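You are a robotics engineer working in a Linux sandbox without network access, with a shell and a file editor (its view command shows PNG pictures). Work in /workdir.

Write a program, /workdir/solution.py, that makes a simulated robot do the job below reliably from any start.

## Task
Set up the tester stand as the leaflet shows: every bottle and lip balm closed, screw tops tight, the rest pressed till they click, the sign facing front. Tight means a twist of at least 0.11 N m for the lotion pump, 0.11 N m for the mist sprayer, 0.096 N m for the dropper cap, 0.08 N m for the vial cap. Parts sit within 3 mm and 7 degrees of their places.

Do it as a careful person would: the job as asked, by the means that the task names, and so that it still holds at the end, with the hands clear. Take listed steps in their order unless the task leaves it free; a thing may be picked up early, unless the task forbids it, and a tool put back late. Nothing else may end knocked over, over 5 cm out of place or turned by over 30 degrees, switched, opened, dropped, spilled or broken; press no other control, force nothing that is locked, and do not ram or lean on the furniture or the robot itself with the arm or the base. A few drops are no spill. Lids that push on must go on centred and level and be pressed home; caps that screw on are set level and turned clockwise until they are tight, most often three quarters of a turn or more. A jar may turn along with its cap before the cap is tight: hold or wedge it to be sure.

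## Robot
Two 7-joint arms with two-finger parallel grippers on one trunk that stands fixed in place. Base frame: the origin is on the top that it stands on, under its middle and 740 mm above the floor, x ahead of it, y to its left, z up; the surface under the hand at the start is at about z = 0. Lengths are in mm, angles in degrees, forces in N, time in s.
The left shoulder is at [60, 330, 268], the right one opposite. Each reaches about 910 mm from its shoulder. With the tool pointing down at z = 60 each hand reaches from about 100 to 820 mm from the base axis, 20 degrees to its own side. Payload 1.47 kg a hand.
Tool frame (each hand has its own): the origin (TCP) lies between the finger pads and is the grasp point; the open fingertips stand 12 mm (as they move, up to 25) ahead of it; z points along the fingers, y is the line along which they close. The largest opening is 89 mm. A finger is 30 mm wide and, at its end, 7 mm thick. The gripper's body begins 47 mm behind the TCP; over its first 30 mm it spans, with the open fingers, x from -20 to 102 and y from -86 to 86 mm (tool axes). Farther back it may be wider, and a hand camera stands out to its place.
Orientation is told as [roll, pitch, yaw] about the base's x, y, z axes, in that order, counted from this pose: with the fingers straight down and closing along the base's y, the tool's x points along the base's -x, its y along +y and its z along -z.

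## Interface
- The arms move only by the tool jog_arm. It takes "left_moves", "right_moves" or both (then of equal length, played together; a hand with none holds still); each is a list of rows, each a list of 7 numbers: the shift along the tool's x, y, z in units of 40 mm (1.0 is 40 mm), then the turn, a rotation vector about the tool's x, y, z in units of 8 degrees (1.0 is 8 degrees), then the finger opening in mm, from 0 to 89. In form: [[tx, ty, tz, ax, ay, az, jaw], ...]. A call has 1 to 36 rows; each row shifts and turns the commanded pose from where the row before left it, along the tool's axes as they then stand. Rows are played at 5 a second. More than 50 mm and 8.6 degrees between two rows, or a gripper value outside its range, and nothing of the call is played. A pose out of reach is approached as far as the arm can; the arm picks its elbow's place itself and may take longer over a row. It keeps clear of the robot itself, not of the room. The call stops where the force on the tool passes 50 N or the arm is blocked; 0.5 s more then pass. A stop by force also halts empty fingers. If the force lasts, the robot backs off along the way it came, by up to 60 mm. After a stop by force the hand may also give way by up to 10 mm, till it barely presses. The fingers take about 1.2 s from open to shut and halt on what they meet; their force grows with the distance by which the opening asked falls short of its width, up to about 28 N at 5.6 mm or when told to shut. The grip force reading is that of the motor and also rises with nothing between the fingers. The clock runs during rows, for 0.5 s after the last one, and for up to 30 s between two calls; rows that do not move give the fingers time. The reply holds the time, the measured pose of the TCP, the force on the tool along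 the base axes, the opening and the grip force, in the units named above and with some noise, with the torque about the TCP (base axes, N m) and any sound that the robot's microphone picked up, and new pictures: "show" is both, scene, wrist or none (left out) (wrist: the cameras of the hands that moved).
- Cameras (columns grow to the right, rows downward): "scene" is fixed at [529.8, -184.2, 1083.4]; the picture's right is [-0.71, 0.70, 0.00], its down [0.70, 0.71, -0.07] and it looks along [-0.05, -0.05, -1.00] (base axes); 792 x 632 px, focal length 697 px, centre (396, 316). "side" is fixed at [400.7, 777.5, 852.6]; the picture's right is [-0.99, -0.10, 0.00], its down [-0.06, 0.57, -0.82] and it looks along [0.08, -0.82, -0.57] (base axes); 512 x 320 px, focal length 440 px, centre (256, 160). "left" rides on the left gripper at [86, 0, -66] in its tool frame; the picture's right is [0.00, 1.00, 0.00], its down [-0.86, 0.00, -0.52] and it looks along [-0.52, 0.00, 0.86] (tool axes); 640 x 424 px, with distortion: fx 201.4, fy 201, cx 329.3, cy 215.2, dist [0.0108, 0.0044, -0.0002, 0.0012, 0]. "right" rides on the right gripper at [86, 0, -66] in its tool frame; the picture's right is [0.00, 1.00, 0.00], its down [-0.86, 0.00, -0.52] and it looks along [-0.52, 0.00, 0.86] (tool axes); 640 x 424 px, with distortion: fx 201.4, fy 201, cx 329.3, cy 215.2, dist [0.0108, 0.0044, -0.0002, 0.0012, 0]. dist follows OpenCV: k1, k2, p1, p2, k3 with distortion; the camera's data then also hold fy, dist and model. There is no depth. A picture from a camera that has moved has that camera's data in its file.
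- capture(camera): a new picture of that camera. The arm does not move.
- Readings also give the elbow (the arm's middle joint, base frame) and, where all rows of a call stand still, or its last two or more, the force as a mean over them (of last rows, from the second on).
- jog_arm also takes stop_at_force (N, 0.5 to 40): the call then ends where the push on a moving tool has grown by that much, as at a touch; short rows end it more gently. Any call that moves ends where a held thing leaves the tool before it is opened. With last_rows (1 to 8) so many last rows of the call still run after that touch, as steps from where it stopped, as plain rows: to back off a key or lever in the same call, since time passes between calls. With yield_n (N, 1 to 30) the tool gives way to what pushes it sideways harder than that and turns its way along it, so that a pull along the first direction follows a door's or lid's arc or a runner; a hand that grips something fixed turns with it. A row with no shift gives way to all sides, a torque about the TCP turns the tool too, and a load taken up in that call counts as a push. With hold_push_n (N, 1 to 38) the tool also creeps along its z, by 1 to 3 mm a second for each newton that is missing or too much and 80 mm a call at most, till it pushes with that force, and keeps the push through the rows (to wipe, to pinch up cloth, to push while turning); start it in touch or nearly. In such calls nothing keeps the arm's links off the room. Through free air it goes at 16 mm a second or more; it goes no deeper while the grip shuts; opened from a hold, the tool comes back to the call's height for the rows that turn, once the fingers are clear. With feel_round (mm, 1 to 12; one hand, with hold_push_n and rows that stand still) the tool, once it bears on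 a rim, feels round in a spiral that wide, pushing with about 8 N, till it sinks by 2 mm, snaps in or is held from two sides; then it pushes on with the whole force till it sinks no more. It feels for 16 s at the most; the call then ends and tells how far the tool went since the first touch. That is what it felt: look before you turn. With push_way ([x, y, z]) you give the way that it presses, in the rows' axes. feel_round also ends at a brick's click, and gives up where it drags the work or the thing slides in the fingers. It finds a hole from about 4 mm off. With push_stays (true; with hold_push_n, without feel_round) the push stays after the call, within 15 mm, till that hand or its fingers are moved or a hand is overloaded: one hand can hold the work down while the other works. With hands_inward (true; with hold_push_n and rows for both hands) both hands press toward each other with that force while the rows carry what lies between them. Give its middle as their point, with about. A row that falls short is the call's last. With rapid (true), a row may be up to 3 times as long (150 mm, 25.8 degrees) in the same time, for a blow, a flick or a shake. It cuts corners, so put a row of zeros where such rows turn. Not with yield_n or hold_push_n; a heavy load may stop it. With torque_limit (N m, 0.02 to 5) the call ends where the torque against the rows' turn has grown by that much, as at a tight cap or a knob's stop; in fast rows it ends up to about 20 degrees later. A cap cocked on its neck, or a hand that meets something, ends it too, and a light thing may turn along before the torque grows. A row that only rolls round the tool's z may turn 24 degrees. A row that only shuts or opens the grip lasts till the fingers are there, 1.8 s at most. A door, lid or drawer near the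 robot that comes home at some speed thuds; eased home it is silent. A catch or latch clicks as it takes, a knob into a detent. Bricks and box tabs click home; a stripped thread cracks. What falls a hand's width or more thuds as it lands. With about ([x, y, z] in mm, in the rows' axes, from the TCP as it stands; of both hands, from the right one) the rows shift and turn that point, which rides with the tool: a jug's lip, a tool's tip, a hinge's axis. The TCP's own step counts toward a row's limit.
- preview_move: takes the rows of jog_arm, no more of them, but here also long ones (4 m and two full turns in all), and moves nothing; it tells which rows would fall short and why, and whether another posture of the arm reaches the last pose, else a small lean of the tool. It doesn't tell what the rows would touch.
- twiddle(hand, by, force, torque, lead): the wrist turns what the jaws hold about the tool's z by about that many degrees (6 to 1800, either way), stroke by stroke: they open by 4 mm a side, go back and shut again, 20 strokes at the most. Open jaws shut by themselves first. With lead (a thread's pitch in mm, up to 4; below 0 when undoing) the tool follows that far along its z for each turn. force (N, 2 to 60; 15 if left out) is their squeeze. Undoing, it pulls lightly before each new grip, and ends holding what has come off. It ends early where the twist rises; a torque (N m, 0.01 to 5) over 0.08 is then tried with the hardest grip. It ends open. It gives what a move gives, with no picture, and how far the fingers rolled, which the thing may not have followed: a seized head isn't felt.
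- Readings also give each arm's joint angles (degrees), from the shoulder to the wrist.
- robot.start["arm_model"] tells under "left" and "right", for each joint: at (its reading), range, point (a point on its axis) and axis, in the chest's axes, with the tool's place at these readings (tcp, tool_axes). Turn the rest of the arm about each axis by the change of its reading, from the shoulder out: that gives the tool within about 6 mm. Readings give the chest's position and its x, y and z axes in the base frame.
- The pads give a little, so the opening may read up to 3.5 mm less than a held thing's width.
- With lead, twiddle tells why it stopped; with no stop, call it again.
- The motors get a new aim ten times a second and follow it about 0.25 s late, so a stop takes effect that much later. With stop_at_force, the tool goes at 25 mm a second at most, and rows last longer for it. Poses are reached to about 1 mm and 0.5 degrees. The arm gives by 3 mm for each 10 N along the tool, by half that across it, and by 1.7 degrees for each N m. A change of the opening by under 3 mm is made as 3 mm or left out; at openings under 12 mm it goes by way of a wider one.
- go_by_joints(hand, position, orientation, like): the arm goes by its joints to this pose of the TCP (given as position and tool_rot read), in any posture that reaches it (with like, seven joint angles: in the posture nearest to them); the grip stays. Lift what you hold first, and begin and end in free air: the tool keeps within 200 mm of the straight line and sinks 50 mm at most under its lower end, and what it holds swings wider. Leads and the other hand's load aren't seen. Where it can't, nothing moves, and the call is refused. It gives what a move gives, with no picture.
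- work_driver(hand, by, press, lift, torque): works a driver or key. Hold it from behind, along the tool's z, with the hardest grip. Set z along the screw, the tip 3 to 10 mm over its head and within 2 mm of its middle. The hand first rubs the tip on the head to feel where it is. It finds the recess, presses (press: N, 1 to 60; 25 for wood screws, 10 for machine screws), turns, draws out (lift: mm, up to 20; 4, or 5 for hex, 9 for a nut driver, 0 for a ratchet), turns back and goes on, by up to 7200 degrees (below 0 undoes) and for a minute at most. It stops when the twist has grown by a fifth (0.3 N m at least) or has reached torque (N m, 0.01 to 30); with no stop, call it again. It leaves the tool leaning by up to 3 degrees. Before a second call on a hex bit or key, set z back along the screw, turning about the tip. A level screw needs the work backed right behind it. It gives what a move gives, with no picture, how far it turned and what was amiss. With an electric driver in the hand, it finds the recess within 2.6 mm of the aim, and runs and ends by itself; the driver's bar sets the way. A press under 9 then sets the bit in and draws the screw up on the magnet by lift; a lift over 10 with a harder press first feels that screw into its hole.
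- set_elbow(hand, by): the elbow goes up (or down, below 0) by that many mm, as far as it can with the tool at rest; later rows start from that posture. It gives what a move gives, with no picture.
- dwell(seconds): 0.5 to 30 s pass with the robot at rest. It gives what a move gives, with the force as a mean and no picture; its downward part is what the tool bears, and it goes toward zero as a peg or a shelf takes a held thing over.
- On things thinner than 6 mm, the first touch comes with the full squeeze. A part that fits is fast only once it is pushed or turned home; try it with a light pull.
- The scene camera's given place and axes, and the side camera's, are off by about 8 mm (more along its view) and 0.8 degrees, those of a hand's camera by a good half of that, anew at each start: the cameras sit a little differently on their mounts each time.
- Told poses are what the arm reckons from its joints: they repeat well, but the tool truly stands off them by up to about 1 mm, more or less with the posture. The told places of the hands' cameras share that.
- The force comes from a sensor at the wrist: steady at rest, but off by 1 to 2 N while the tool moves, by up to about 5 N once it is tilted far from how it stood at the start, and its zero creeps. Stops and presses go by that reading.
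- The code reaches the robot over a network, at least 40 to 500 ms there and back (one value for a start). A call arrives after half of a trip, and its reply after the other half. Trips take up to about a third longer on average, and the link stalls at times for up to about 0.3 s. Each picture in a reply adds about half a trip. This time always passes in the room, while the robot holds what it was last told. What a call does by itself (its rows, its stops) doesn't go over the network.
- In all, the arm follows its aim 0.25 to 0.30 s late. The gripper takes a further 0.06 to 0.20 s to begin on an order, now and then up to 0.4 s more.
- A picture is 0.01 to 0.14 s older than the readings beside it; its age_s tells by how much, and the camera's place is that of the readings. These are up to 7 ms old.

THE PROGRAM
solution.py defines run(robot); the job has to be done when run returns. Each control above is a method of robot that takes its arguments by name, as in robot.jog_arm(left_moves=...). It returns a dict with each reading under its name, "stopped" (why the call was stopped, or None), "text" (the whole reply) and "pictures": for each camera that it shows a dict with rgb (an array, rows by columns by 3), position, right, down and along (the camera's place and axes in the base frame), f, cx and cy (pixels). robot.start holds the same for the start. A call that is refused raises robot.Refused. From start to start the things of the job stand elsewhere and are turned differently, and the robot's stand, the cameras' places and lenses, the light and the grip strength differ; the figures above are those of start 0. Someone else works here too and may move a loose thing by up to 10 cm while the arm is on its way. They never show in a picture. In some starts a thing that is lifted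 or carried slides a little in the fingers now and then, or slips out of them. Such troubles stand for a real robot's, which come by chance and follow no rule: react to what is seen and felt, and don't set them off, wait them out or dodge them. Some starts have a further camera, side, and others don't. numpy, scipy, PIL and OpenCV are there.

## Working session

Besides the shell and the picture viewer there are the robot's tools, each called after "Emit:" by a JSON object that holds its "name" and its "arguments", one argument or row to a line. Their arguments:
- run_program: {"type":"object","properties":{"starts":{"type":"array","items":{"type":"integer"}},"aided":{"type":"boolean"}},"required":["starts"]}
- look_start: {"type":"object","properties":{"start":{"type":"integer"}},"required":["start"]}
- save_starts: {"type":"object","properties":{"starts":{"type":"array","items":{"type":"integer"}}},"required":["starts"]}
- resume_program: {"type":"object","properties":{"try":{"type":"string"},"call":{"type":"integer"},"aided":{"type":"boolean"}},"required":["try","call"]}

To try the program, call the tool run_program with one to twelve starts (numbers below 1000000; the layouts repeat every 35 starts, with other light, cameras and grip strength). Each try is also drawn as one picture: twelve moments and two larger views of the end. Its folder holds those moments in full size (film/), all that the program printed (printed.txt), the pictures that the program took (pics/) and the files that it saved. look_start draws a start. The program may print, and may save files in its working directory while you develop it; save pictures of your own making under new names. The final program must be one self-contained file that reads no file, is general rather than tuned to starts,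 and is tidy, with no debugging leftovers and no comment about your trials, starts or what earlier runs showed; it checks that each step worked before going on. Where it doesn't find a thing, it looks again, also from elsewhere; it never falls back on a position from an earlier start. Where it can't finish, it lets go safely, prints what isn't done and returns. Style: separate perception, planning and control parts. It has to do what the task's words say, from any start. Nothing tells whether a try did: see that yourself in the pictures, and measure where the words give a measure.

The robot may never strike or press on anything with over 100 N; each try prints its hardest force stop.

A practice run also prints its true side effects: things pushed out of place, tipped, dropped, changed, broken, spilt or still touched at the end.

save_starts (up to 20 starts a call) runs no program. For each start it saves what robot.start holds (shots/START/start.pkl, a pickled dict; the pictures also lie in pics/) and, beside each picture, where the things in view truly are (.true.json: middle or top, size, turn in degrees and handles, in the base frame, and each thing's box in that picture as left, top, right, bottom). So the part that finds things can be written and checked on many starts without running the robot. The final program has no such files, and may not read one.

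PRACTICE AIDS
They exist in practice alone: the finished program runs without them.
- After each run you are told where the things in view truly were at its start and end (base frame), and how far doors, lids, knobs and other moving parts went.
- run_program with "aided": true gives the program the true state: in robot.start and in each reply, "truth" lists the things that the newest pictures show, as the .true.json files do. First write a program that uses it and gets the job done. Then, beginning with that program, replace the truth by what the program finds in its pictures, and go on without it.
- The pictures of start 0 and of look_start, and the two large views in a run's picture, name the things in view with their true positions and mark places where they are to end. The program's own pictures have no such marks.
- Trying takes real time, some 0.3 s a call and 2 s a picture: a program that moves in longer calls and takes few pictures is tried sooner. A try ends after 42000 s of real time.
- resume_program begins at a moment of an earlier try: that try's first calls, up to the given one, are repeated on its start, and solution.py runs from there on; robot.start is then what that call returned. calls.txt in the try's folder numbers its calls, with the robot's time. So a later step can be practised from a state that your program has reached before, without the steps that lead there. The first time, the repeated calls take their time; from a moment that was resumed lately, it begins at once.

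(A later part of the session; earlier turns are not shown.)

```bash
cd /workdir/dev; cat src/f_control.py; cat src/c_things.py
```

```text
from e_planning import *
# ======================================================================================================================
# CONTROL: one hand
# ======================================================================================================================


class Hand:
    """Commands for one arm and its gripper, their latest readings, and what the fingers hold."""

    ROW_SHIFT, ROW_TURN, MOST_ROWS = 40.0, 8.0, 36
    GIVE = np.array([0.25, 0.25, 0.62])          # mm by which the arm gives for each newton
    SPLAY = 0.35                                 # mm that a pushing tool strays outward for each mm that it gives

    def __init__(self, robot, side):
        self.robot, self.side, self.arm = robot, side, Arm(side)
        self.reading = {**robot.start, "stopped": None}
        self.jaw = min(self.width, WIDEST)
        self.lens = np.zeros(len(LENS_SPREAD))
        self.held, self.hold = None, None        # a part's kind, and its pose in the tool frame
        self.span = 0.0                          # its width between the fingers
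        self.downward = None                     # the way down in the tool frame when that pose was last measured
        self.strain = np.zeros(3)                # how far the commanded pose has been pushed past the true one
        self.rise_to = None                      # the height of free air, while the hand is down among things
        self.clicks = 0

    def read(self, name):
        return np.array(self.reading[f"{self.side}_{name}"], float)

    @property
    def pose(self):
        axes = Rotation.from_euler("xyz", self.read("tool_rot"), degrees=True).as_matrix() @ tool_axes(180.0, 0.0)
        return make_pose(axes, self.read("position"))

    @property
    def height(self):
        return self.read("position")[2]

    @property
    def joints(self):
        return self.read("joint angles")

    @property
    def force(self):
        return self.read("contact_force")

    @property
    def width(self):
        return float(self.read("grip_width"))

    @property
    def opening(self):
        return round(self.width)

    @property
    def stopped(self):
        return self.reading["stopped"]

    @property
    def load(self):
        return carry(self.hold, self.held.skin(8)) if self.held else NO_LOAD

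    def grips(self, span):
        return -min(3.6, 0.6 * span) < self.width - span < 1.1 and "left the tool" not in (self.stopped or "")

    def play(self, poses, jaw=None, rest=0, **options):
        """Jogs through the poses, one row each, and then rests for some rows."""
        self.jaw = self.jaw if jaw is None else float(np.clip(jaw, 0, WIDEST))
        rows, last = [], self.pose
        for pose in poses:
            step = np.linalg.inv(last) @ pose
            swing = Rotation.from_matrix(step[:3, :3]).as_rotvec(degrees=True)
            rows.append([*(step[:3, 3] / self.ROW_SHIFT).tolist(), *(swing / self.ROW_TURN).tolist(), self.jaw])
            last = pose
        rows += [[0.0] * 6 + [self.jaw]] * rest
        self.reading = self.robot.jog_arm(**{f"{self.side}_moves": rows}, **options)
        heard = self.reading["text"].partition("heard:")[2].partition("\n")[0]
        self.clicks += "snap" in heard or "click" in heard
        if self.stopped:
            self.strain = np.zeros(3)

    def move(self, pose, jaw=None, pace=30.0, rest=0, **options):
        """Goes straight to a pose, at most pace mm a row."""
        distance, angle = apart(self.pose, pose)
        count = min(int(max(distance / pace, angle / self.ROW_TURN)) + 1, self.MOST_ROWS - rest)
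        self.play(between(self.pose, pose, count), jaw, rest, **options)

    def glide(self, pose, **options):
        """Goes straight to a pose through what should be free air; if that is far, so that a touch would stop it."""
        if apart(self.pose, pose)[0] > 12:
            options["stop_at_force"] = 10.0
        self.move(pose, **options)
        if self.stopped or apart(self.pose, pose)[0] > 4:
            raise Trouble(f"the {self.side} hand did not get where it was sent ({self.stopped or 'it fell short'})")

    def feel_down(self, pose, pace=0.7, force=3.0):
        """Creeps straight down to a pose till it touches something. Returns by how much it stayed above the pose."""
        drop = self.height - pose[2, 3]
        count = int(np.clip(drop / pace, 1, self.MOST_ROWS))
        self.play(shifted(pose, UP * np.linspace(drop, 0, count + 1)[1:, None]), stop_at_force=force)
        return self.height - pose[2, 3]

    def feel_round(self, radius):
        """Slides what it holds about on the rim that it bears on, till that sinks in or is held from two sides.

        Returns how far it sank.
        """
        before = self.height
        self.play([], rest=3, hold_push_n=7.0, feel_round=radius, push_way=(-UP @ self.pose[:3, :3]).tolist())
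        return before - self.height

    def roll(self, by, lead=0.0, pace=8.0, **options):
        """Turns the tool about its own axis, following a thread with that lead. Returns how far it turned."""
        start, angles = self.pose, steps(0, by, max(pace, abs(by) / self.MOST_ROWS + 0.01))[1:]
        self.play(start @ upright(UP * lead * angles[:, None] / 360, angles), **options)
        return by / 2 + wrap(azimuth(start[:3, :3].T @ self.pose[:3, 0]) - by / 2)

    def bear_down(self, force, tare):
        """Corrects the push, so that it is straight down and of that force; tare is the force read with no push."""
        shift = (self.force - tare - UP * force) * self.GIVE
        shift += self.SPLAY * shift[2] * unit((self.pose[:3, 3] - self.arm.shoulder) * [1, 1, 0])
        self.strain = self.strain + shift
        self.move(shifted(self.pose, shift), pace=3.0, rest=3)

    def ease_off(self):
        if self.strain.any():
            strain, self.strain = self.strain, np.zeros(3)
            self.move(shifted(self.pose, -strain), pace=10.0, rest=1)

    def set_jaw(self, opening):
        if abs(opening - self.jaw) >= 3:
            self.play([], opening, rest=1)

    def rise(self):
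        """Goes straight up into free air."""
        self.ease_off()
        if self.rise_to is not None and self.rise_to > self.height + 2:
            self.move(shifted(self.pose, UP * (self.rise_to - self.height)))
        self.rise_to = None

    def swing(self, joints, span=50.0):
        """Swings the joints evenly to a posture; in shorter legs, if the robot refuses one. Tells if it got there."""
        for posture in legs(self.arm, self.joints, joints, span):
            pose = self.arm.tool(posture)
            angles = roll_pitch_yaw(pose[:3, :3] @ tool_axes(180.0, 0.0).T)
            try:
                self.reading = self.robot.go_by_joints(hand=self.side, position=pose[:3, 3].tolist(),
                                                       orientation=angles.tolist(), like=posture.tolist())
            except self.robot.Refused:
                if span > 20:
                    return self.swing(joints, span / 1.8)
                self.arm.refused.append(posture)
                return False
            if self.stopped:
                raise Trouble(f"the {self.side} arm was stopped on its way ({self.stopped})")
        return True


# ======================================================================================================================
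# CONTROL: both arms in free air
# ======================================================================================================================


class Rig:
    """The two hands and the world that they move in. One hand works while the other is parked."""

    PARKING = {"left": ((560, -380, 250), (600, -300, 300)), "right": ((-40, 130, 300), (-120, 100, 320))}

    def __init__(self, robot):
        self.robot, self.world = robot, None
        self.hands = self.left, self.right = Hand(robot, "left"), Hand(robot, "right")
        self.parked = set()

    def other(self, hand):
        return self.left if hand is self.right else self.right

    def room(self, hand, without=(), extra=(), **more):
        other = self.other(hand)
        return Room(self.world, [*self.world.others(*without), *extra], other.arm.balls(other.joints), **more)

    def as_view(self, camera, picture):
        """A picture that was taken just now, with the parts of the robot that hide things in it."""
        screens = Screens()
        for hand in self.hands:
            screens += arm_screens(hand.arm, hand.joints, with_hand=hand.side != camera)
            if hand.held:
                screens += part_screens(hand.held, hand.pose @ hand.hold, -1.0)
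        for hand in self.hands:
            if hand.side == camera:
                return View(picture, hand.lens, screens + hand_screens(hand.pose, hand.width), hand.pose, hand.width)
        return View(picture, np.zeros(len(LENS_SPREAD)), screens)

    def view(self, camera):
        return self.as_view(camera, self.robot.capture(camera=camera)["pictures"][camera])

    def travel(self, hand, joints, room=None):
        """Swings an arm to a posture, around all that is in the way."""
        hand.rise()
        self.parked.discard(hand.side)
        room = room or self.room(hand)
        for least in (0, 45, 45, 0):
            rise = way_up(hand.arm, room, hand.joints, hand.opening, hand.load, least)
            if rise:
                hand.move(shifted(hand.pose, UP * rise))
            way = route(hand.arm, room, hand.joints, joints, hand.opening, hand.load)
            if way and all(map(hand.swing, way)):
                return
        raise Trouble(f"the {hand.side} arm finds no free way")

    def approach(self, hand, stroke):
        """Brings a hand to the top of a stroke."""
        if not hand.held:
            hand.rise()
            hand.set_jaw(stroke.opening)
        self.travel(hand, stroke.joints)
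        hand.rise_to = stroke.high[2, 3]

    def park(self, hand):
        if hand.side not in self.parked:
            hand.rise()
            room = self.room(hand)
            joints = plan_rest(hand.arm, room, hand.joints, carry(self.world.stand, self.PARKING[hand.side]))
            if joints is None:
                raise Trouble(f"there is no room to park the {hand.side} arm")
            self.travel(hand, joints, room)
            self.parked.add(hand.side)
from b_robot import *
# ======================================================================================================================
# MODELS: the things. The stand's frame has its origin on the bench under the stand's middle, x along the rows of holes
# from the lotion's end, and y towards the back.
# ======================================================================================================================

MAT, MAT_TOP = (-360.0, 360.0, -180.0, 140.0), 8.0
STAND_HALF_LENGTH, STAND_HALF_DEPTH, STAND_STEP, LOW_TOP, HIGH_TOP = 130.0, 75.2, -15.2, 30.0, 50.0
BACK_ROW, FRONT_ROW, SLOT_ROW = 16.4, -43.6, 60.5
SLOT_HALF_LENGTH, SLOT_HALF_WIDTH = 86.0, 3.7
POSTS = [(186, 89.7, 8.2, 5.3, 95), (252, 89.7, 8.2, 5.3, 82), (318.2, 89.7, 8.2, 5.3, 66), (295.2, 21.6, 8.2, 5.3, 20),
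         (-185, -55.3, 11.8, 9.1, 16), (-245, -55.3, 11.8, 9.1, 16), (-185, 11.8, 14, 11.2, 16),
         (-245, 11.8, 11.8, 9.1, 16), (-305, 11.8, 11.8, 9.1, 16)]                      # x, y, radius, bore, top
MAT_PRINT = (258.0, 328.0, -175.0, -154.0)
# From the robot's base, along the stand's axes: the robot's mat, and the bench from its two near edges as far as parts
# are looked for.
ROBOT_MAT, BENCH = (-168.0, 500.0, -305.0, 77.0), (-1105.0, -60.0, -358.0, 200.0)
WALL = 515.0                                     # y of the pin board behind the bench
LEAFLET_WIDTH, LEAFLET_HEIGHT, LEAFLET_SLOPE = 420.0, 297.0, 60.0


@dataclass(frozen=True, eq=False)
class Kind:
    """A part. Its own frame has the origin at its foot and z along its axis."""

    name: str
    profile: tuple                               # (z, radius) from foot to top
    paints: tuple                                # (z up to which it holds, paint) from foot to top
    band: tuple                                  # the z range that the fingers close on
    reach: float                                 # the lowest z that the fingers may reach while it is set in place
    home: tuple                                  # where its foot belongs, in the stand's frame
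    on: str = ""                                 # the part that it closes
    travel: float = 0.0                          # how far it is screwed or pressed down from where it first rests
    twist: float = 0.0                           # N m that make it tight; 0 if it has no thread
    mouth: tuple = ()                            # (z, radius) of its opening
    rings: tuple = ()                            # (z, radius) of further circles that show as edges
    length: float = 0.0                          # only for the flat sign: its extent along x

    @cached_property
    def height(self):
        return self.profile[-1][0]

    @cached_property
    def middle(self):
        return float(np.mean(self.band))

    @cached_property
    def width(self):
        return 2 * float(np.interp(self.middle, *np.transpose(self.profile)))

    @cached_property
    def short(self):
        """Whether it is about as long as it is wide, so that it is hard to tell which way it points."""
        return self.height < 35

    @cached_property
    def clear(self):
        return self.paints[-1][1] == "clear"

    @cached_property
    def is_cap(self):
        """Whether it is a plain cup that shows a mouth at its foot."""
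        return self.mouth[:1] == (0,)

    @cached_property
    def stands(self):
        """Whether it can stand on its foot without a holder."""
        return self.profile[0][1] > 5

    @cached_property
    def flanks(self):
        """(slant of its axis, height of its middle) for each way in which it can lie on level ground."""
        corners, found = np.array(self.profile, float), []
        while len(corners) > 1:
            slopes = azimuth(corners[1:] - corners[0])
            end = 1 + np.flatnonzero(slopes > slopes.max() - 0.01)[-1]
            side, slope = corners[end] - corners[0], slopes.max()
            if np.linalg.norm(side) > 4.5:
                found.append((90 - slope, (corners[0] - [self.middle, 0]) @ direction(slope + 90)[:2]))
            corners = corners[end:]
        return found

    @cached_property
    def rims(self):
        """(z, radius) of the circles at which the profile has a sharp corner, or a ring shows for another reason."""
        corners = np.array([(self.profile[0][0], 0), *self.profile, (self.height, 0)], float)
        sharp = angle_between(*[np.diff(corners, axis=0)[part] for part in (slice(None, -1), slice(1, None))]) > 50
        return [corner for corner in corners[1:-1][sharp] if corner[1] > 4] + list(self.rings)

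    @lru_cache(maxsize=None)
    def skin(self, spacing, slimmer=0.0):
        if self.length:
            half = max(self.width / 2 - slimmer, 0.1)
            return box(-self.length / 2, self.length / 2, -half, half, 0, self.height, spacing)
        return lathe([(z, max(radius - slimmer, 1.0)) for z, radius in self.profile], spacing)


def bottle(name, paint, radius, shoulder, neck_start, neck, height, bore, across):
    bulge = (0.3 * shoulder + 0.7 * neck_start, 0.75 * radius + 0.25 * neck)
    profile = ((0, radius - 0.6), (4, radius), (shoulder, radius), bulge, (neck_start, neck), (height, neck))
    return Kind(name, profile, ((height, paint),), (shoulder - 22, shoulder), 22, (across, BACK_ROW, 34),
                mouth=(height, bore))


COLOURS = ("pink", "yellow", "green", "purple")
KINDS = {kind.name: kind for kind in [
    bottle("lotion bottle", "white", 19.7, 67.5, 77.3, 10.3, 89.7, 8, -92),
    bottle("mist bottle", "teal", 16.7, 60.5, 68, 8.8, 80, 6.5, -24),
    bottle("serum bottle", "amber", 14, 46, 52, 8.5, 64, 5.7, 40),
    bottle("scent vial", "blue", 10.3, 51.3, 51.8, 8.1, 64, 5.5, 98),
    Kind("lotion pump", ((0, 2), (53.5, 2), (59.6, 4.6), (69.2, 4.6), (69.2, 13.3), (83.5, 13.3), (83.5, 9.6),
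                         (92.5, 9.6), (92.5, 3), (94.5, 3), (94.5, 7.6), (106.2, 7.6)),
         ((69.1, "white"), (94, "gold"), (106.2, "white")), (70, 83.5), 67, (-92, BACK_ROW, 43.5), "lotion bottle",
         6.2, 0.11),
    Kind("mist sprayer", ((0, 2), (43.4, 2), (49.3, 4.2), (59.6, 4.2), (59.6, 11.8), (73.5, 11.8), (73.5, 8.2),
                          (81.5, 8.2), (81.5, 3.3), (84.8, 3.3), (84.8, 5.8), (96.6, 5.8)),
         ((59.5, "white"), (96.6, "black")), (60, 73.5), 55, (-24, BACK_ROW, 43.7), "mist bottle", 6.2, 0.11),
    Kind("dropper cap", ((0, 1.1), (7.2, 2.9), (44.8, 2.9), (44.8, 11.4), (58.4, 11.4), (58.4, 5.6), (67, 5.6),
                         (73.7, 6.6), (81, 6.6), (84.2, 3.8)), ((44.7, "clear"), (84.2, "white")),
         (45, 58.4), 42, (40, BACK_ROW, 43), "serum bottle", 6.2, 0.096, rings=((84.2, 3.8),)),
    Kind("roller insert", ((0, 5), (7.7, 5.3), (7.7, 7.5), (14.8, 7.5), (17.5, 4.5), (17.8, 3.6), (21, 1.5)),
         ((17.8, "white"), (21, "silver")), (7.7, 14.8), 7, (98, BACK_ROW, 90.2), "scent vial", 1.1,
         rings=((14.8, 7.5), (16.9, 4.3))),
    Kind("wide cover", ((0, 12.3), (25, 12.3), (26.9, 11.8)), ((26.9, "clear"),),
         (2, 25), 2, (-92, BACK_ROW, 127.5), "lotion pump", 1.2),
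    Kind("slim cover", ((0, 10.85), (25, 10.85), (26.9, 10.3)), ((26.9, "clear"),),
         (2, 25), 2, (-24, BACK_ROW, 117.6), "mist sprayer", 1.1),
    Kind("vial cap", ((0, 10.3), (29, 10.3)), ((29, "silver"),),
         (2, 29), 2, (98, BACK_ROW, 86.5), "roller insert", 6.2, 0.08, mouth=(0, 8.2), rings=((0, 8.2),)),
    *[Kind(f"{colour} tube", ((0, 7.6), (1.2, 8.4), (46.7, 8.4), (46.7, 6.8), (59, 6.8), (60, 6)),
           ((0.5, colour), (7.5, "white"), (59.1, colour), (60, "white")), (25, 46.7), 20,
           (-90 + 60 * i, FRONT_ROW, 16), rings=((7.6, 8.4), (59, 6.8))) for i, colour in enumerate(COLOURS)],
    *[Kind(f"{colour} cap", ((0, 8.65), (17, 8.65)), ((17, colour),),
           (2, 17), 2, (-90 + 60 * i, FRONT_ROW, 62.7), f"{colour} tube", 1.2, mouth=(0, 7), rings=((0, 7),))
      for i, colour in enumerate(COLOURS)],
    Kind("sign", ((0, 2), (110, 2)), ((110, "pink"),), (85, 110), 60, (0, SLOT_ROW, 34), length=170),
]}                                               # in the leaflet's order
COVERS = ("wide cover", "slim cover")
HOLES = {"lotion bottle": 21.0, "mist bottle": 18.0, "serum bottle": 15.0, "scent vial": 11.3,
         **{f"{colour} tube": 9.3 for colour in COLOURS}}                                # radius, by what stands in it


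def beneath(name):
    """A part and all that it sits on, from the top down."""
    return [name, *beneath(KINDS[name].on)] if name else []


@lru_cache(maxsize=None)
def stack(name, raised=0.0):
    """A part in its place, or raised above it, as one body with all that it sits on. The part's own foot is its origin."""
    kind = KINDS[name]
    if not kind.on:
        return kind
    base = stack(kind.on)
    below = np.array(base.profile) - [kind.home[2] + raised - KINDS[kind.on].home[2], 0]
    skirt = next(i for i, (z, radius) in enumerate(kind.profile) if radius >= np.interp(z + 0.01, *below.T) - 1)
    cut = kind.profile[skirt][0] - 0.01
    profile = [*map(tuple, below[below[:, 0] < cut]), (cut, np.interp(cut, *below.T)), *kind.profile[skirt:]]
    return replace(kind, profile=tuple(profile), rings=tuple(ring for ring in kind.rings if ring[0] > cut + 1))


@dataclass
class World:
    """What is known: the poses of the stand, the leaflet (the middle of its lower edge) and the parts."""

    stand: np.ndarray
    leaflet: np.ndarray = None
    parts: dict = field(default_factory=dict)
    seated: set = field(default_factory=set)     # the parts that sit in the stand
    closed: set = field(default_factory=set)     # those of them that are screwed tight or pressed home
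    missing: set = field(default_factory=set)    # the parts that were not seen where they were thought to be
    sure: dict = field(default_factory=dict)     # what has told, in the hand, which end of a cap is open: sight or touch

    def home(self, name):
        """Where a part belongs: on the part that it closes if that is seated, else by the stand's measures."""
        kind = KINDS[name]
        if kind.on in self.seated:
            return shifted(self.parts[kind.on], UP * (kind.home[2] - KINDS[kind.on].home[2]))
        return self.stand @ upright(kind.home)

    def middle(self, name):
        return carry(self.parts[name], UP * KINDS[name].middle)

    def others(self, *names):
        return [(name, pose) for name, pose in self.parts.items() if name not in names]

    def swap(self, a, b):
        """Notes that two parts were taken for each other."""
        self.parts = {{a: b, b: a}.get(name, name): pose for name, pose in self.parts.items()}
        self.missing = {{a: b, b: a}.get(name, name) for name in self.missing}

    def mark_lost(self, name):
        self.seated.discard(name)
        self.closed.discard(name)
        self.sure.pop(name, None)
        self.missing.add(name)

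    def shut_off(self, point):
        """Whether a point lies inside the stand, under the leaflet or off the bench."""
        areas = [(self.stand if point[2] < LOW_TOP else None,
                  (-STAND_HALF_LENGTH, STAND_HALF_LENGTH, -STAND_HALF_DEPTH, STAND_HALF_DEPTH)),
                 (self.leaflet, (-LEAFLET_WIDTH / 2, LEAFLET_WIDTH / 2, 0, LEAFLET_HEIGHT))]
        return (any(outside(carry(np.linalg.inv(pose), point), area) < 2 for pose, area in areas if pose is not None)
                or outside(point @ self.stand[:3, :3], BENCH) > 4)

    def ground(self, points):
        """Height of the mat or the bench under points."""
        return self.stand[2, 3] + MAT_TOP * (outside(carry(np.linalg.inv(self.stand), points), MAT) < 0)
```

```bash
cd /workdir/dev; cat src/d4_judge.py; cat tr.sh; cat harness.py
```

```text
from d3_search import *
# ======================================================================================================================
# PERCEPTION: keeping track of the parts
# ======================================================================================================================

# How far a pose may be off, along and about the part's own axes; the x of a lying part is upright.
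STANDING_SPREAD = np.array([3, 3, 0.4, 0.4, 0.4, 0.1])
LYING_SPREAD = np.array([0.4, 3, 3, 6, 0.8, 0.1])
PROPPED_SPREAD = np.array([2, 3, 3, 6, 6, 0.1])
SIGN_SPREAD = np.array([3, 3, 0.4, 1.5, 0.3, 2])
SEATED_SPREAD = np.array([1.5, 1.5, 0.4, 0.7, 0.7, 0.1])
TAKEN_STANDING_SPREAD = np.array([0.7, 1.0, 0.6, 1.2, 0.5, 0.3])
TAKEN_LYING_SPREAD = np.array([1.0, 1.0, 0.7, 1.2, 1.5, 0.3])
CARRIED_SPREAD = np.array([0.3, 0.6, 1.0, 0.6, 0.4, 0.3])
SLIPPED_SPREAD = np.array([0.5, 0.7, 0.7, 0.7, 1.2, 0.3])
HOLLOW = 0.3                                     # the hollowness that tells an open end from a closed one


def is_lying(pose):
    return abs(pose[2, 2]) < 0.95


def spread_of(kind, pose):
    return SIGN_SPREAD if kind.length else LYING_SPREAD if is_lying(pose) else STANDING_SPREAD


def flipped(kind, pose):
    """The pose of a part that fills the same space the other way round."""
    return along(carry(pose, UP * kind.height), -pose[:3, 2])


def hollowness(views, kind, pose, screens):
    """How much darker a cap's foot looks inside its mouth than around it; None if no view shows that end."""
    pose = fit_part(views, kind, pose, screens, SLIPPED_SPREAD, reaches=(2.0, 1.3)).pose
    bore, found = kind.mouth[1], []
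    rim, inside = (carry(pose, ring(radius, 0, 24)) for radius in ((bore + kind.width / 2) / 2 - 0.1, bore - 1.8))
    for view in views:
        seen = view.sees(rim, screens) & view.sees(inside, screens)
        if angle_between(view.eye - pose[:3, 3], -pose[:3, 2]) < 70 and seen.sum() > 10:
            tones = view.tones().mean(2)
            on_rim, within, side, core = (sample(tones, view.project(points)) for points in (
                rim[seen], inside[seen], carry(pose, kind.skin(3)), carry(pose, ring(bore / 2, 0, 12))))
            found.append(max(np.median(on_rim - within), np.percentile(side, 70) - np.median(core) - 0.4))
    return np.mean(found) if found else None


def lustre(view, kind, pose, level, screens):
    """How bright one end of a clear cover looks, less what its rim is brighter than its inside; NaN if it is hidden."""
    green, radius = view.tones()[..., 1], kind.width / 2
    disc = carry(pose, np.vstack([ring(share * radius, level, 16) for share in (0.3, 0.55, 0.72)]))
    rings = carry(pose, np.array([ring(radius - inward, level, 32) for inward in (0.2, 0.7, 1.2, 3.0)]))
    disc, rings = disc[view.sees(disc, screens)], rings[:, view.sees(rings[1], screens) & view.sees(rings[3], screens)]
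    if len(disc) < 13 or rings.shape[1] < 11:
        return np.nan
    tones = sample(green, view.project(rings))
    return np.median(sample(green, view.project(disc))) - np.median(tones[:3].max(0) - tones[3])


def closedness(views, kind, pose, screens, on_end):
    """How much more a clear cover's top looks closed than its foot.

    The closed end catches the light when the cover is on end; when it lies, that end is the duller one.
    """
    gains = []
    for view in views:
        seen = fit_part([view], kind, pose, screens, SLIPPED_SPREAD, reaches=(2.0, 1.3)).pose
        gains.append(lustre(view, kind, seen, kind.height, screens) - lustre(view, kind, seen, 0.0, screens))
    gains = [gain for gain in gains if np.isfinite(gain)]
    return np.mean(gains or [0.0]) * (1 if on_end else -1)


def wrong_way_round(views, kind, pose, screens, on_end):
    """Whether the views show that a cap or a cover has its mouth at the end that is taken for its top."""
    if kind.clear:
        return closedness(views, kind, pose, screens, on_end) < -0.03
    if not kind.is_cap:
        return False
    foot, top = (hollowness(views, kind, each, screens) for each in (pose, flipped(kind, pose)))
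    return (HOLLOW if top is None else top) > (HOLLOW if foot is None else foot)


def on_flank(world, kind, middle, heading, flank):
    """The pose of a part that lies on one of its flanks, with its middle over a point."""
    axis = direction(heading, 90 - flank[0])
    return along(np.r_[middle[:2], world.ground(middle) + flank[1]] - axis * kind.middle, axis)


def across_mat_edge(world, kind, middle, heading):
    """The poses, with its middle over a point, in which a part lies with one end on the mat and one on the bench."""
    ends = world.ground(middle + np.outer([-kind.middle - 3, kind.height - kind.middle + 3], direction(heading)))
    pitches = np.degrees(np.arcsin((ends[1] - ends[0]) / (kind.height * np.array([1.1, 0.7]))))
    poses = [along(middle - axis * kind.middle, axis) for axis in direction(heading, pitches) if ends[0] != ends[1]]
    return [shifted(pose, UP * (ends.min() - carry(pose, kind.skin(3))[:, 2].min())) for pose in poses]


def fit_resting(views, world, kind, pose, screens):
    """Fits a loose part. One that lies does so on a flank, unless the edges say clearly that it is propped up."""
    if not is_lying(pose):
        return fit_around(views, kind, pose, screens, STANDING_SPREAD, 6)
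    middle, axis = carry(pose, UP * kind.middle), pose[:3, 2]
    slides = [(0, 0, z, 0, 0, 0) for z in ((0, -2, 2) if kind.short else (0, -3, 3, -6, 6))]
    fits = [best_fit(views, kind, on_flank(world, kind, middle, azimuth(axis), flank), screens, LYING_SPREAD, slides)
            for flank in kind.flanks if kind.short or abs(flank[0] - angle_between(axis, UP)) < 25]
    fits += [best_fit(views, kind, bridging, screens, LYING_SPREAD + [0.4, 0, 0, 0, 2, 0], slides[:3])
             for bridging in across_mat_edge(world, kind, middle, azimuth(axis))]
    pitches = [(0, 0, 0, 0, angle, 0) for angle in ((0, -20, 20) if kind.short else (0,))]
    propped = best_fit(views, kind, pose, screens, PROPPED_SPREAD, pitches)
    return max([*fits, replace(propped, share=propped.share - 0.12)], key=lambda fit: fit.share)


def likely_rests(views, world, kind, middle, screens):
    """Of all the ways in which a short part can stand or lie near a point, the few that explain the views best."""
    poses = [on_flank(world, kind, middle, heading, flank) for flank in kind.flanks for heading in range(0, 360, 12)]
    poses += [upright(np.r_[middle[:2], world.ground(middle)])] * kind.stands
    shifts, scores = sheet(-5, 5, -5, 5, 0, 1.25), []
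    shifts[:, 2] = world.ground(middle + shifts) - world.ground(middle)
    views = [view for view in views if view.sees(middle[None], screens)[0]]
    for pose in poses:
        outlines = [(view, *part_outline(kind, pose, view.eye, 2.5)) for view in views]
        scores.append(sum((edge_support(view, carry(pose, points) + shifts[:, None], tangents @ pose[:3, :3].T)
                           for view, points, tangents in outlines), np.zeros(len(shifts))))
    chosen = []
    for i in np.argsort(-np.max(scores, axis=1)):
        if all(angle_between(poses[i][:3, 2], other[:3, 2]) > 25 for other in chosen):
            chosen.append(shifted(poses[i], shifts[scores[i].argmax()]))
    return chosen[:3]


def reconsidered(views, world, kind, fit, screens, margin):
    """The fit of a short part; or that of another way in which it can rest, if that is better by a margin."""
    middle = carry(fit.pose, UP * kind.middle)
    rests = likely_rests(views, world, kind, middle, screens) if kind.short and fit.share < 0.88 - margin else []
    rival = max((fit_resting(views, world, kind, pose, screens) for pose in rests), key=lambda f: f.share, default=fit)
    return rival if rival.share > fit.share + margin else fit


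def same_way_round(kind, pose, known):
    """Of the two poses in which a cap or a cover has the same outline, the one that is more like the known pose."""
    return flipped(kind, pose) if (kind.clear or kind.is_cap) and known[:3, 2] @ pose[:3, 2] < -0.5 else pose


def exact_pose(views, world, sighting):
    """A sighted part's pose from its edges, with the question settled which end is which."""
    kind, screens = sighting.kind, world_screens(world, sighting.kind.name)
    fit = reconsidered(views, world, kind, fit_resting(views, world, kind, sighting.pose, screens), screens, 0.03)
    pose = same_way_round(kind, fit.pose, world.parts.get(kind.name, fit.pose))
    wrong = kind.name not in world.sure and wrong_way_round(views, kind, pose, screens, not is_lying(pose))
    return flipped(kind, pose) if wrong else pose


def tell_covers_apart(views, world):
    """Swaps the two clear covers if the edges say that each has the other's size."""
    screens = world_screens(world, *COVERS)
    shares = {(name, place): fit_resting(views, world, KINDS[name], world.parts[place], screens).share
              for name in COVERS for place in COVERS}
    if shares[COVERS] + shares[COVERS[::-1]] > sum(shares[name, name] for name in COVERS):
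        world.swap(*COVERS)


def take_stock(views, world, wanted=(), centre=None, radius=np.inf):
    """Brings the poses of the loose parts up to date, and searches afresh for the wanted ones and the missing ones."""
    loose = [name for name in KINDS if name not in world.seated and name != "sign"]
    search = Search(views, world, world.others(*loose), centre, radius)
    found, unsure = {}, [name for name in loose if name in world.parts and name not in wanted]
    for _ in range(2):
        for name in unsure:
            sighting = search.climb(KINDS[name], world.middle(name), world.parts[name][:3, 2])
            if sighting.plausible:
                found[name] = sighting
                search.explain(sighting.kind, sighting.pose)
        unsure = [name for name in unsure if name not in found]
    for name in unsure:
        there = search.sighting(KINDS[name], world.middle(name), world.parts[name][:3, 2])
        if there.in_view > 2 and there.score < -0.2 * there.area:
            world.missing.add(name)
    moved_away = {name: sighting for name, sighting in found.items() if sighting.score > 1.5 * sighting.area
                  and np.linalg.norm(sighting.middle - world.middle(name)) > 5}
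    fresh = search.find([name for name in loose if name in (*wanted, *world.missing) and name not in found])
    fresh = {name: s for name, s in fresh.items() if name in wanted or s.in_view > 1 and s.score > 1.5 * s.area}
    world.missing = (world.missing | set(wanted)) - {*found, *fresh}
    world.parts.update({name: sighting.pose for name, sighting in fresh.items() if name not in world.parts})
    for name, sighting in {**moved_away, **fresh}.items():
        world.parts[name] = exact_pose(views, world, sighting)
    if set(COVERS) <= set(fresh):
        tell_covers_apart(views, world)


def sign_pose(views, world):
    """The sign's pose from its edges, about where it was thought to be or where its colours show; or None."""
    guesses = [pose for pose in (world.parts.get("sign"), find_sign(views, world.stand)) if pose is not None]
    fits = [best_fit(views, KINDS["sign"], pose, world_screens(world, "sign"), SIGN_SPREAD,
                     [(0, y, 0, 0, 0, 0) for y in (0, -2.5, 2.5)]) for pose in guesses]
    return max([fit for fit in fits if fit.share > 0.4], key=lambda fit: fit.share, default=Fit(None, 0, 0, 0, 0)).pose


def is_askew(hold):
    """Whether a part is held otherwise than across its axis."""
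    return abs(hold[1, 2]) > 0.18


def between_jaws(kind, local):
    """How a part, given in the tool frame, lies once the jaws have centred it."""
    if is_askew(local):
        return shifted(local, carry(local, UP * kind.height / 2) * [0, -1, 0])
    middle, axis = carry(local, UP * kind.middle) * [1, 0, 1], unit(local[:3, 2] * [1, 0, 1])
    across = np.array([0, np.sign(local[1, 1]) if kind.length else 1.0, 0])
    return make_pose(np.c_[np.cross(across, axis), across, axis], middle - axis * kind.middle)


def likely_slips(view, kind, hold, ways):
    """Poses to which a held part may have slid, along one of the ways, and swung; those that explain the view first."""
    points, tangents = part_outline(kind, hold, view.eye, 2.0)
    slides = (np.array(ways)[:, None] * steps(0, 12, 0.8)[:, None]).reshape(-1, 3)
    poses, scores = [], []
    for swing in steps(-12, 12, 2.0):
        poses.append(shifted(nudged(kind, hold, np.array([0, 0, 0, 0, swing, 0])), slides))
        support = edge_support(view, carry(poses[-1], points), tangents @ poses[-1][0, :3, :3].T)
        scores.append(support - 0.004 * np.linalg.norm(slides, axis=1) - 0.004 * abs(swing))
    chosen = []
    for pose in np.vstack(poses)[np.argsort(-np.concatenate(scores))[:100]]:
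        if all(parting(kind, pose, other) > 2 for other in chosen):
            chosen.append(pose)
    return chosen[:5]


def parting(kind, a, b):
    """How far apart two poses put a part's ends."""
    ends = np.array([np.zeros(3), UP * kind.height])
    return np.linalg.norm(carry(a, ends) - carry(b, ends), axis=1).max()


def fit_hold(views, kind, hold, spread, ways):
    """Fits a held part's pose to views in the tool frame. If it is clearly not as thought, it has slid along a way."""
    fit = fit_part(views, kind, hold, Screens(), spread)
    if fit.near > 0.85:
        return fit

    def merit(each):
        return each.near * min(each.count / max(fit.count, 1), 1) - 0.005 * parting(kind, each.pose, fit.pose)

    rival = max((fit_part(views, kind, pose, Screens(), SLIPPED_SPREAD)
                 for pose in likely_slips(views[-1], kind, hold, ways)), key=merit)
    global LAST; LAST = fit, rival, merit(rival)  # DEBUG
    return rival if merit(rival) > fit.near + 0.16 else fit


def sign_lean(world):
    """How far the top of the seated sign is off the middle of its slot, towards the front or the back."""
    return abs(carry(np.linalg.inv(world.home("sign")) @ world.parts["sign"], UP * KINDS["sign"].height)[1])


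def fit_seated(views, world, name):
    """Fits the pose of a part in the stand, together with what it sits on. The sign may lean in its slot."""
    kind, screens = KINDS[name], world_screens(world, *beneath(name))
    if kind.length:
        poses = [world.home(name) @ make_pose(turn(0, lean), np.zeros(3)) for lean in steps(-7, 7, 1.0)]
        return max((fit_part(views, kind, pose, screens, SEATED_SPREAD, (2.0, 1.3)) for pose in poses),
                   key=lambda fit: fit.share)
    raised = 0.0 if name in world.closed else kind.travel
    fit = fit_around(views, stack(name, raised), world.parts[name], screens, SEATED_SPREAD, 4)
    return replace(fit, pose=make_pose(world.stand[:3, :3], fit.pose[:3, 3]))
#!/bin/bash
# tr.sh RUN PATTERN [WIDTH] : debug lines of the steps that match
awk -v p="$2" '/^#[0-9]+ /{split($1,a,"#");n=a[2];next} /^STEP/{on=($0~p)} on{print n": "$0}' /workdir/runs/$1/out.txt | cut -c1-${3:-150}
"""Development only: logs every robot call and keeps the pictures."""
import sys,time,pickle,re,os,json,numpy as np
sys.path.insert(0,'/workdir/dev/src')
np.set_printoptions(precision=1,suppress=True,linewidth=220)
def f(v,n=1): return '['+','.join(f'{x:.{n}f}' for x in v)+']'
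class Logged:
    def __init__(s,robot,quiet=True):
        s._r=robot;s.job=None;s.start=robot.start;s.Refused=robot.Refused;s.n=0;s.t0=time.time();s.last=robot.start
        s.out=open('out.txt','w',buffering=1);s.pk=open('pics.pkl','wb');s.real=sys.stdout
        if quiet: sys.stdout=s.out
        pickle.dump(('start',{k:v for k,v in robot.start.items() if k!='pictures'}),s.pk)
        for c,p in robot.start.get('pictures',{}).items(): s.keep(c,p)
    def keep(s,c,p):
        pickle.dump(('pic',s.n,c,{k:v for k,v in p.items() if k!='rgb'},{k:v for k,v in s.last.items() if k.startswith(('left_','right_','truth'))}),s.pk);s.pk.flush()
    def __getattr__(s,name):
        fn=getattr(s._r,name)
        def call(**kw):
            s.n+=1
            try: r=fn(**kw)
            except s._r.Refused as e:
                print(f'#{s.n} {name} REFUSED',e,str(kw)[:400],file=s.out);raise
            if 'left_position' in r: s.last=r
            if 'truth' in r: s.last=dict(s.last,truth=r['truth'])
            for c,p in (r.get('pictures') or {}).items(): s.keep(c,p)
            if s.job and name in('capture','go_by_joints'):
                j=s.job;w=j.rig.world
                pickle.dump(('state',s.n,dict(world=w and dict(vars(w)),hands={h.side:dict(lens=h.lens,held=h.held and h.held.name,hold=h.hold,jaw=h.jaw,rise_to=h.rise_to) for h in j.rig.hands})),s.pk)
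            if name=='capture': print(f'#{s.n} pic {kw["camera"]}',file=s.out);return r
            if name=='preview_move': return r
            hs=[kw['hand']] if 'hand' in kw else [h for h in('left','right') if h+'_moves' in kw] or ['right']
            o={k:v for k,v in kw.items() if k not in('hand','left_moves','right_moves','position','orientation','like')}
            for h in hs:
                ex=[l for l in r['text'].split('\n') if l.strip() and not l.startswith(('t:','left_','right_','chest')) and 'joints allow a turn' not in l and not l.startswith(('hardest press','stops so far'))]
                ex=' | '.join(ex);ex=ex.replace('the force on the tool changed by as much as was asked','touch');ex=re.sub(r"; the commanded pose[^|]*","",ex);ex=re.sub(r"stopped in row (\d+) \(\w+ hand\):",r"STOP\1",ex)
                rows=kw.get(h+'_moves');dq=f" dq{np.abs(np.array(kw['like'])-r[h+'_joint angles']).max():.0f} q{f(r[h+'_joint angles'],0)}" if 'like' in kw else ''
                print(f"#{s.n} {r['t']:.0f}s {h[0].upper()} {'jog%d'%len(rows) if rows else name[:7]}{dq} {o or ''} p{f(r[h+'_position'])} r{f(r[h+'_tool_rot'],0)} F{f(r[h+'_contact_force'])} M{f(r[h+'_moment'],3)} w{r[h+'_grip_width']} g{r[h+'_grip_force']:.0f} {ex}",file=s.out)
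            return r
        return call
def load(run):
    """pictures of a run: list of dicts with rgb, n, name, reading"""
    import cv2,glob
    d=sorted(glob.glob(f'/workdir/runs/{run}*'))[0] if not run.startswith('/') else run
    out=[];fh=open(d+'/pics.pkl','rb');files=sorted(glob.glob(d+'/pics/*.png'),key=lambda x:int(x.split('/')[-1].split('_')[0]))
    by={}
    for x in files: by.setdefault(x.split('_')[-1][:-4],[]).append(x)
    while True:
        try: e=pickle.load(fh)
        except EOFError: break
        if e[0]=='pic':
            _,n,c,p,r=e;p.update(n=n,name=c,reading=r,file=by[c].pop(0));p['rgb']=cv2.imread(p['file'])[:,:,::-1].copy();out.append(p)
    return out

def restore(job,G):
    """with dev/resume.txt = 'RUN CALL' and a start time > 0: takes up that run's state"""
    if not os.path.exists('/workdir/dev/resume.txt') or job.rig.robot.start['t']<1: return
    import glob
    run,call=open('/workdir/dev/resume.txt').read().split();fh=open(sorted(glob.glob(f'/workdir/runs/{run}*'))[0]+'/pics.pkl','rb');st=None
    while True:
        try: e=pickle.load(fh)
        except EOFError: break
        if e[0]=='state' and e[1]<=int(call): st=e[2]
    job.rig.world=G['World'](**{k:v for k,v in st['world'].items() if k!='felt'});job.scout.survey=lambda:None;job.rig.parked.add('left')
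    for h in job.rig.hands:
        d=st['hands'][h.side];h.lens[:]=d['lens'];h.held=G['KINDS'].get(d['held']);h.hold=d['hold'];h.jaw=d['jaw'];h.rise_to=d['rise_to']
```

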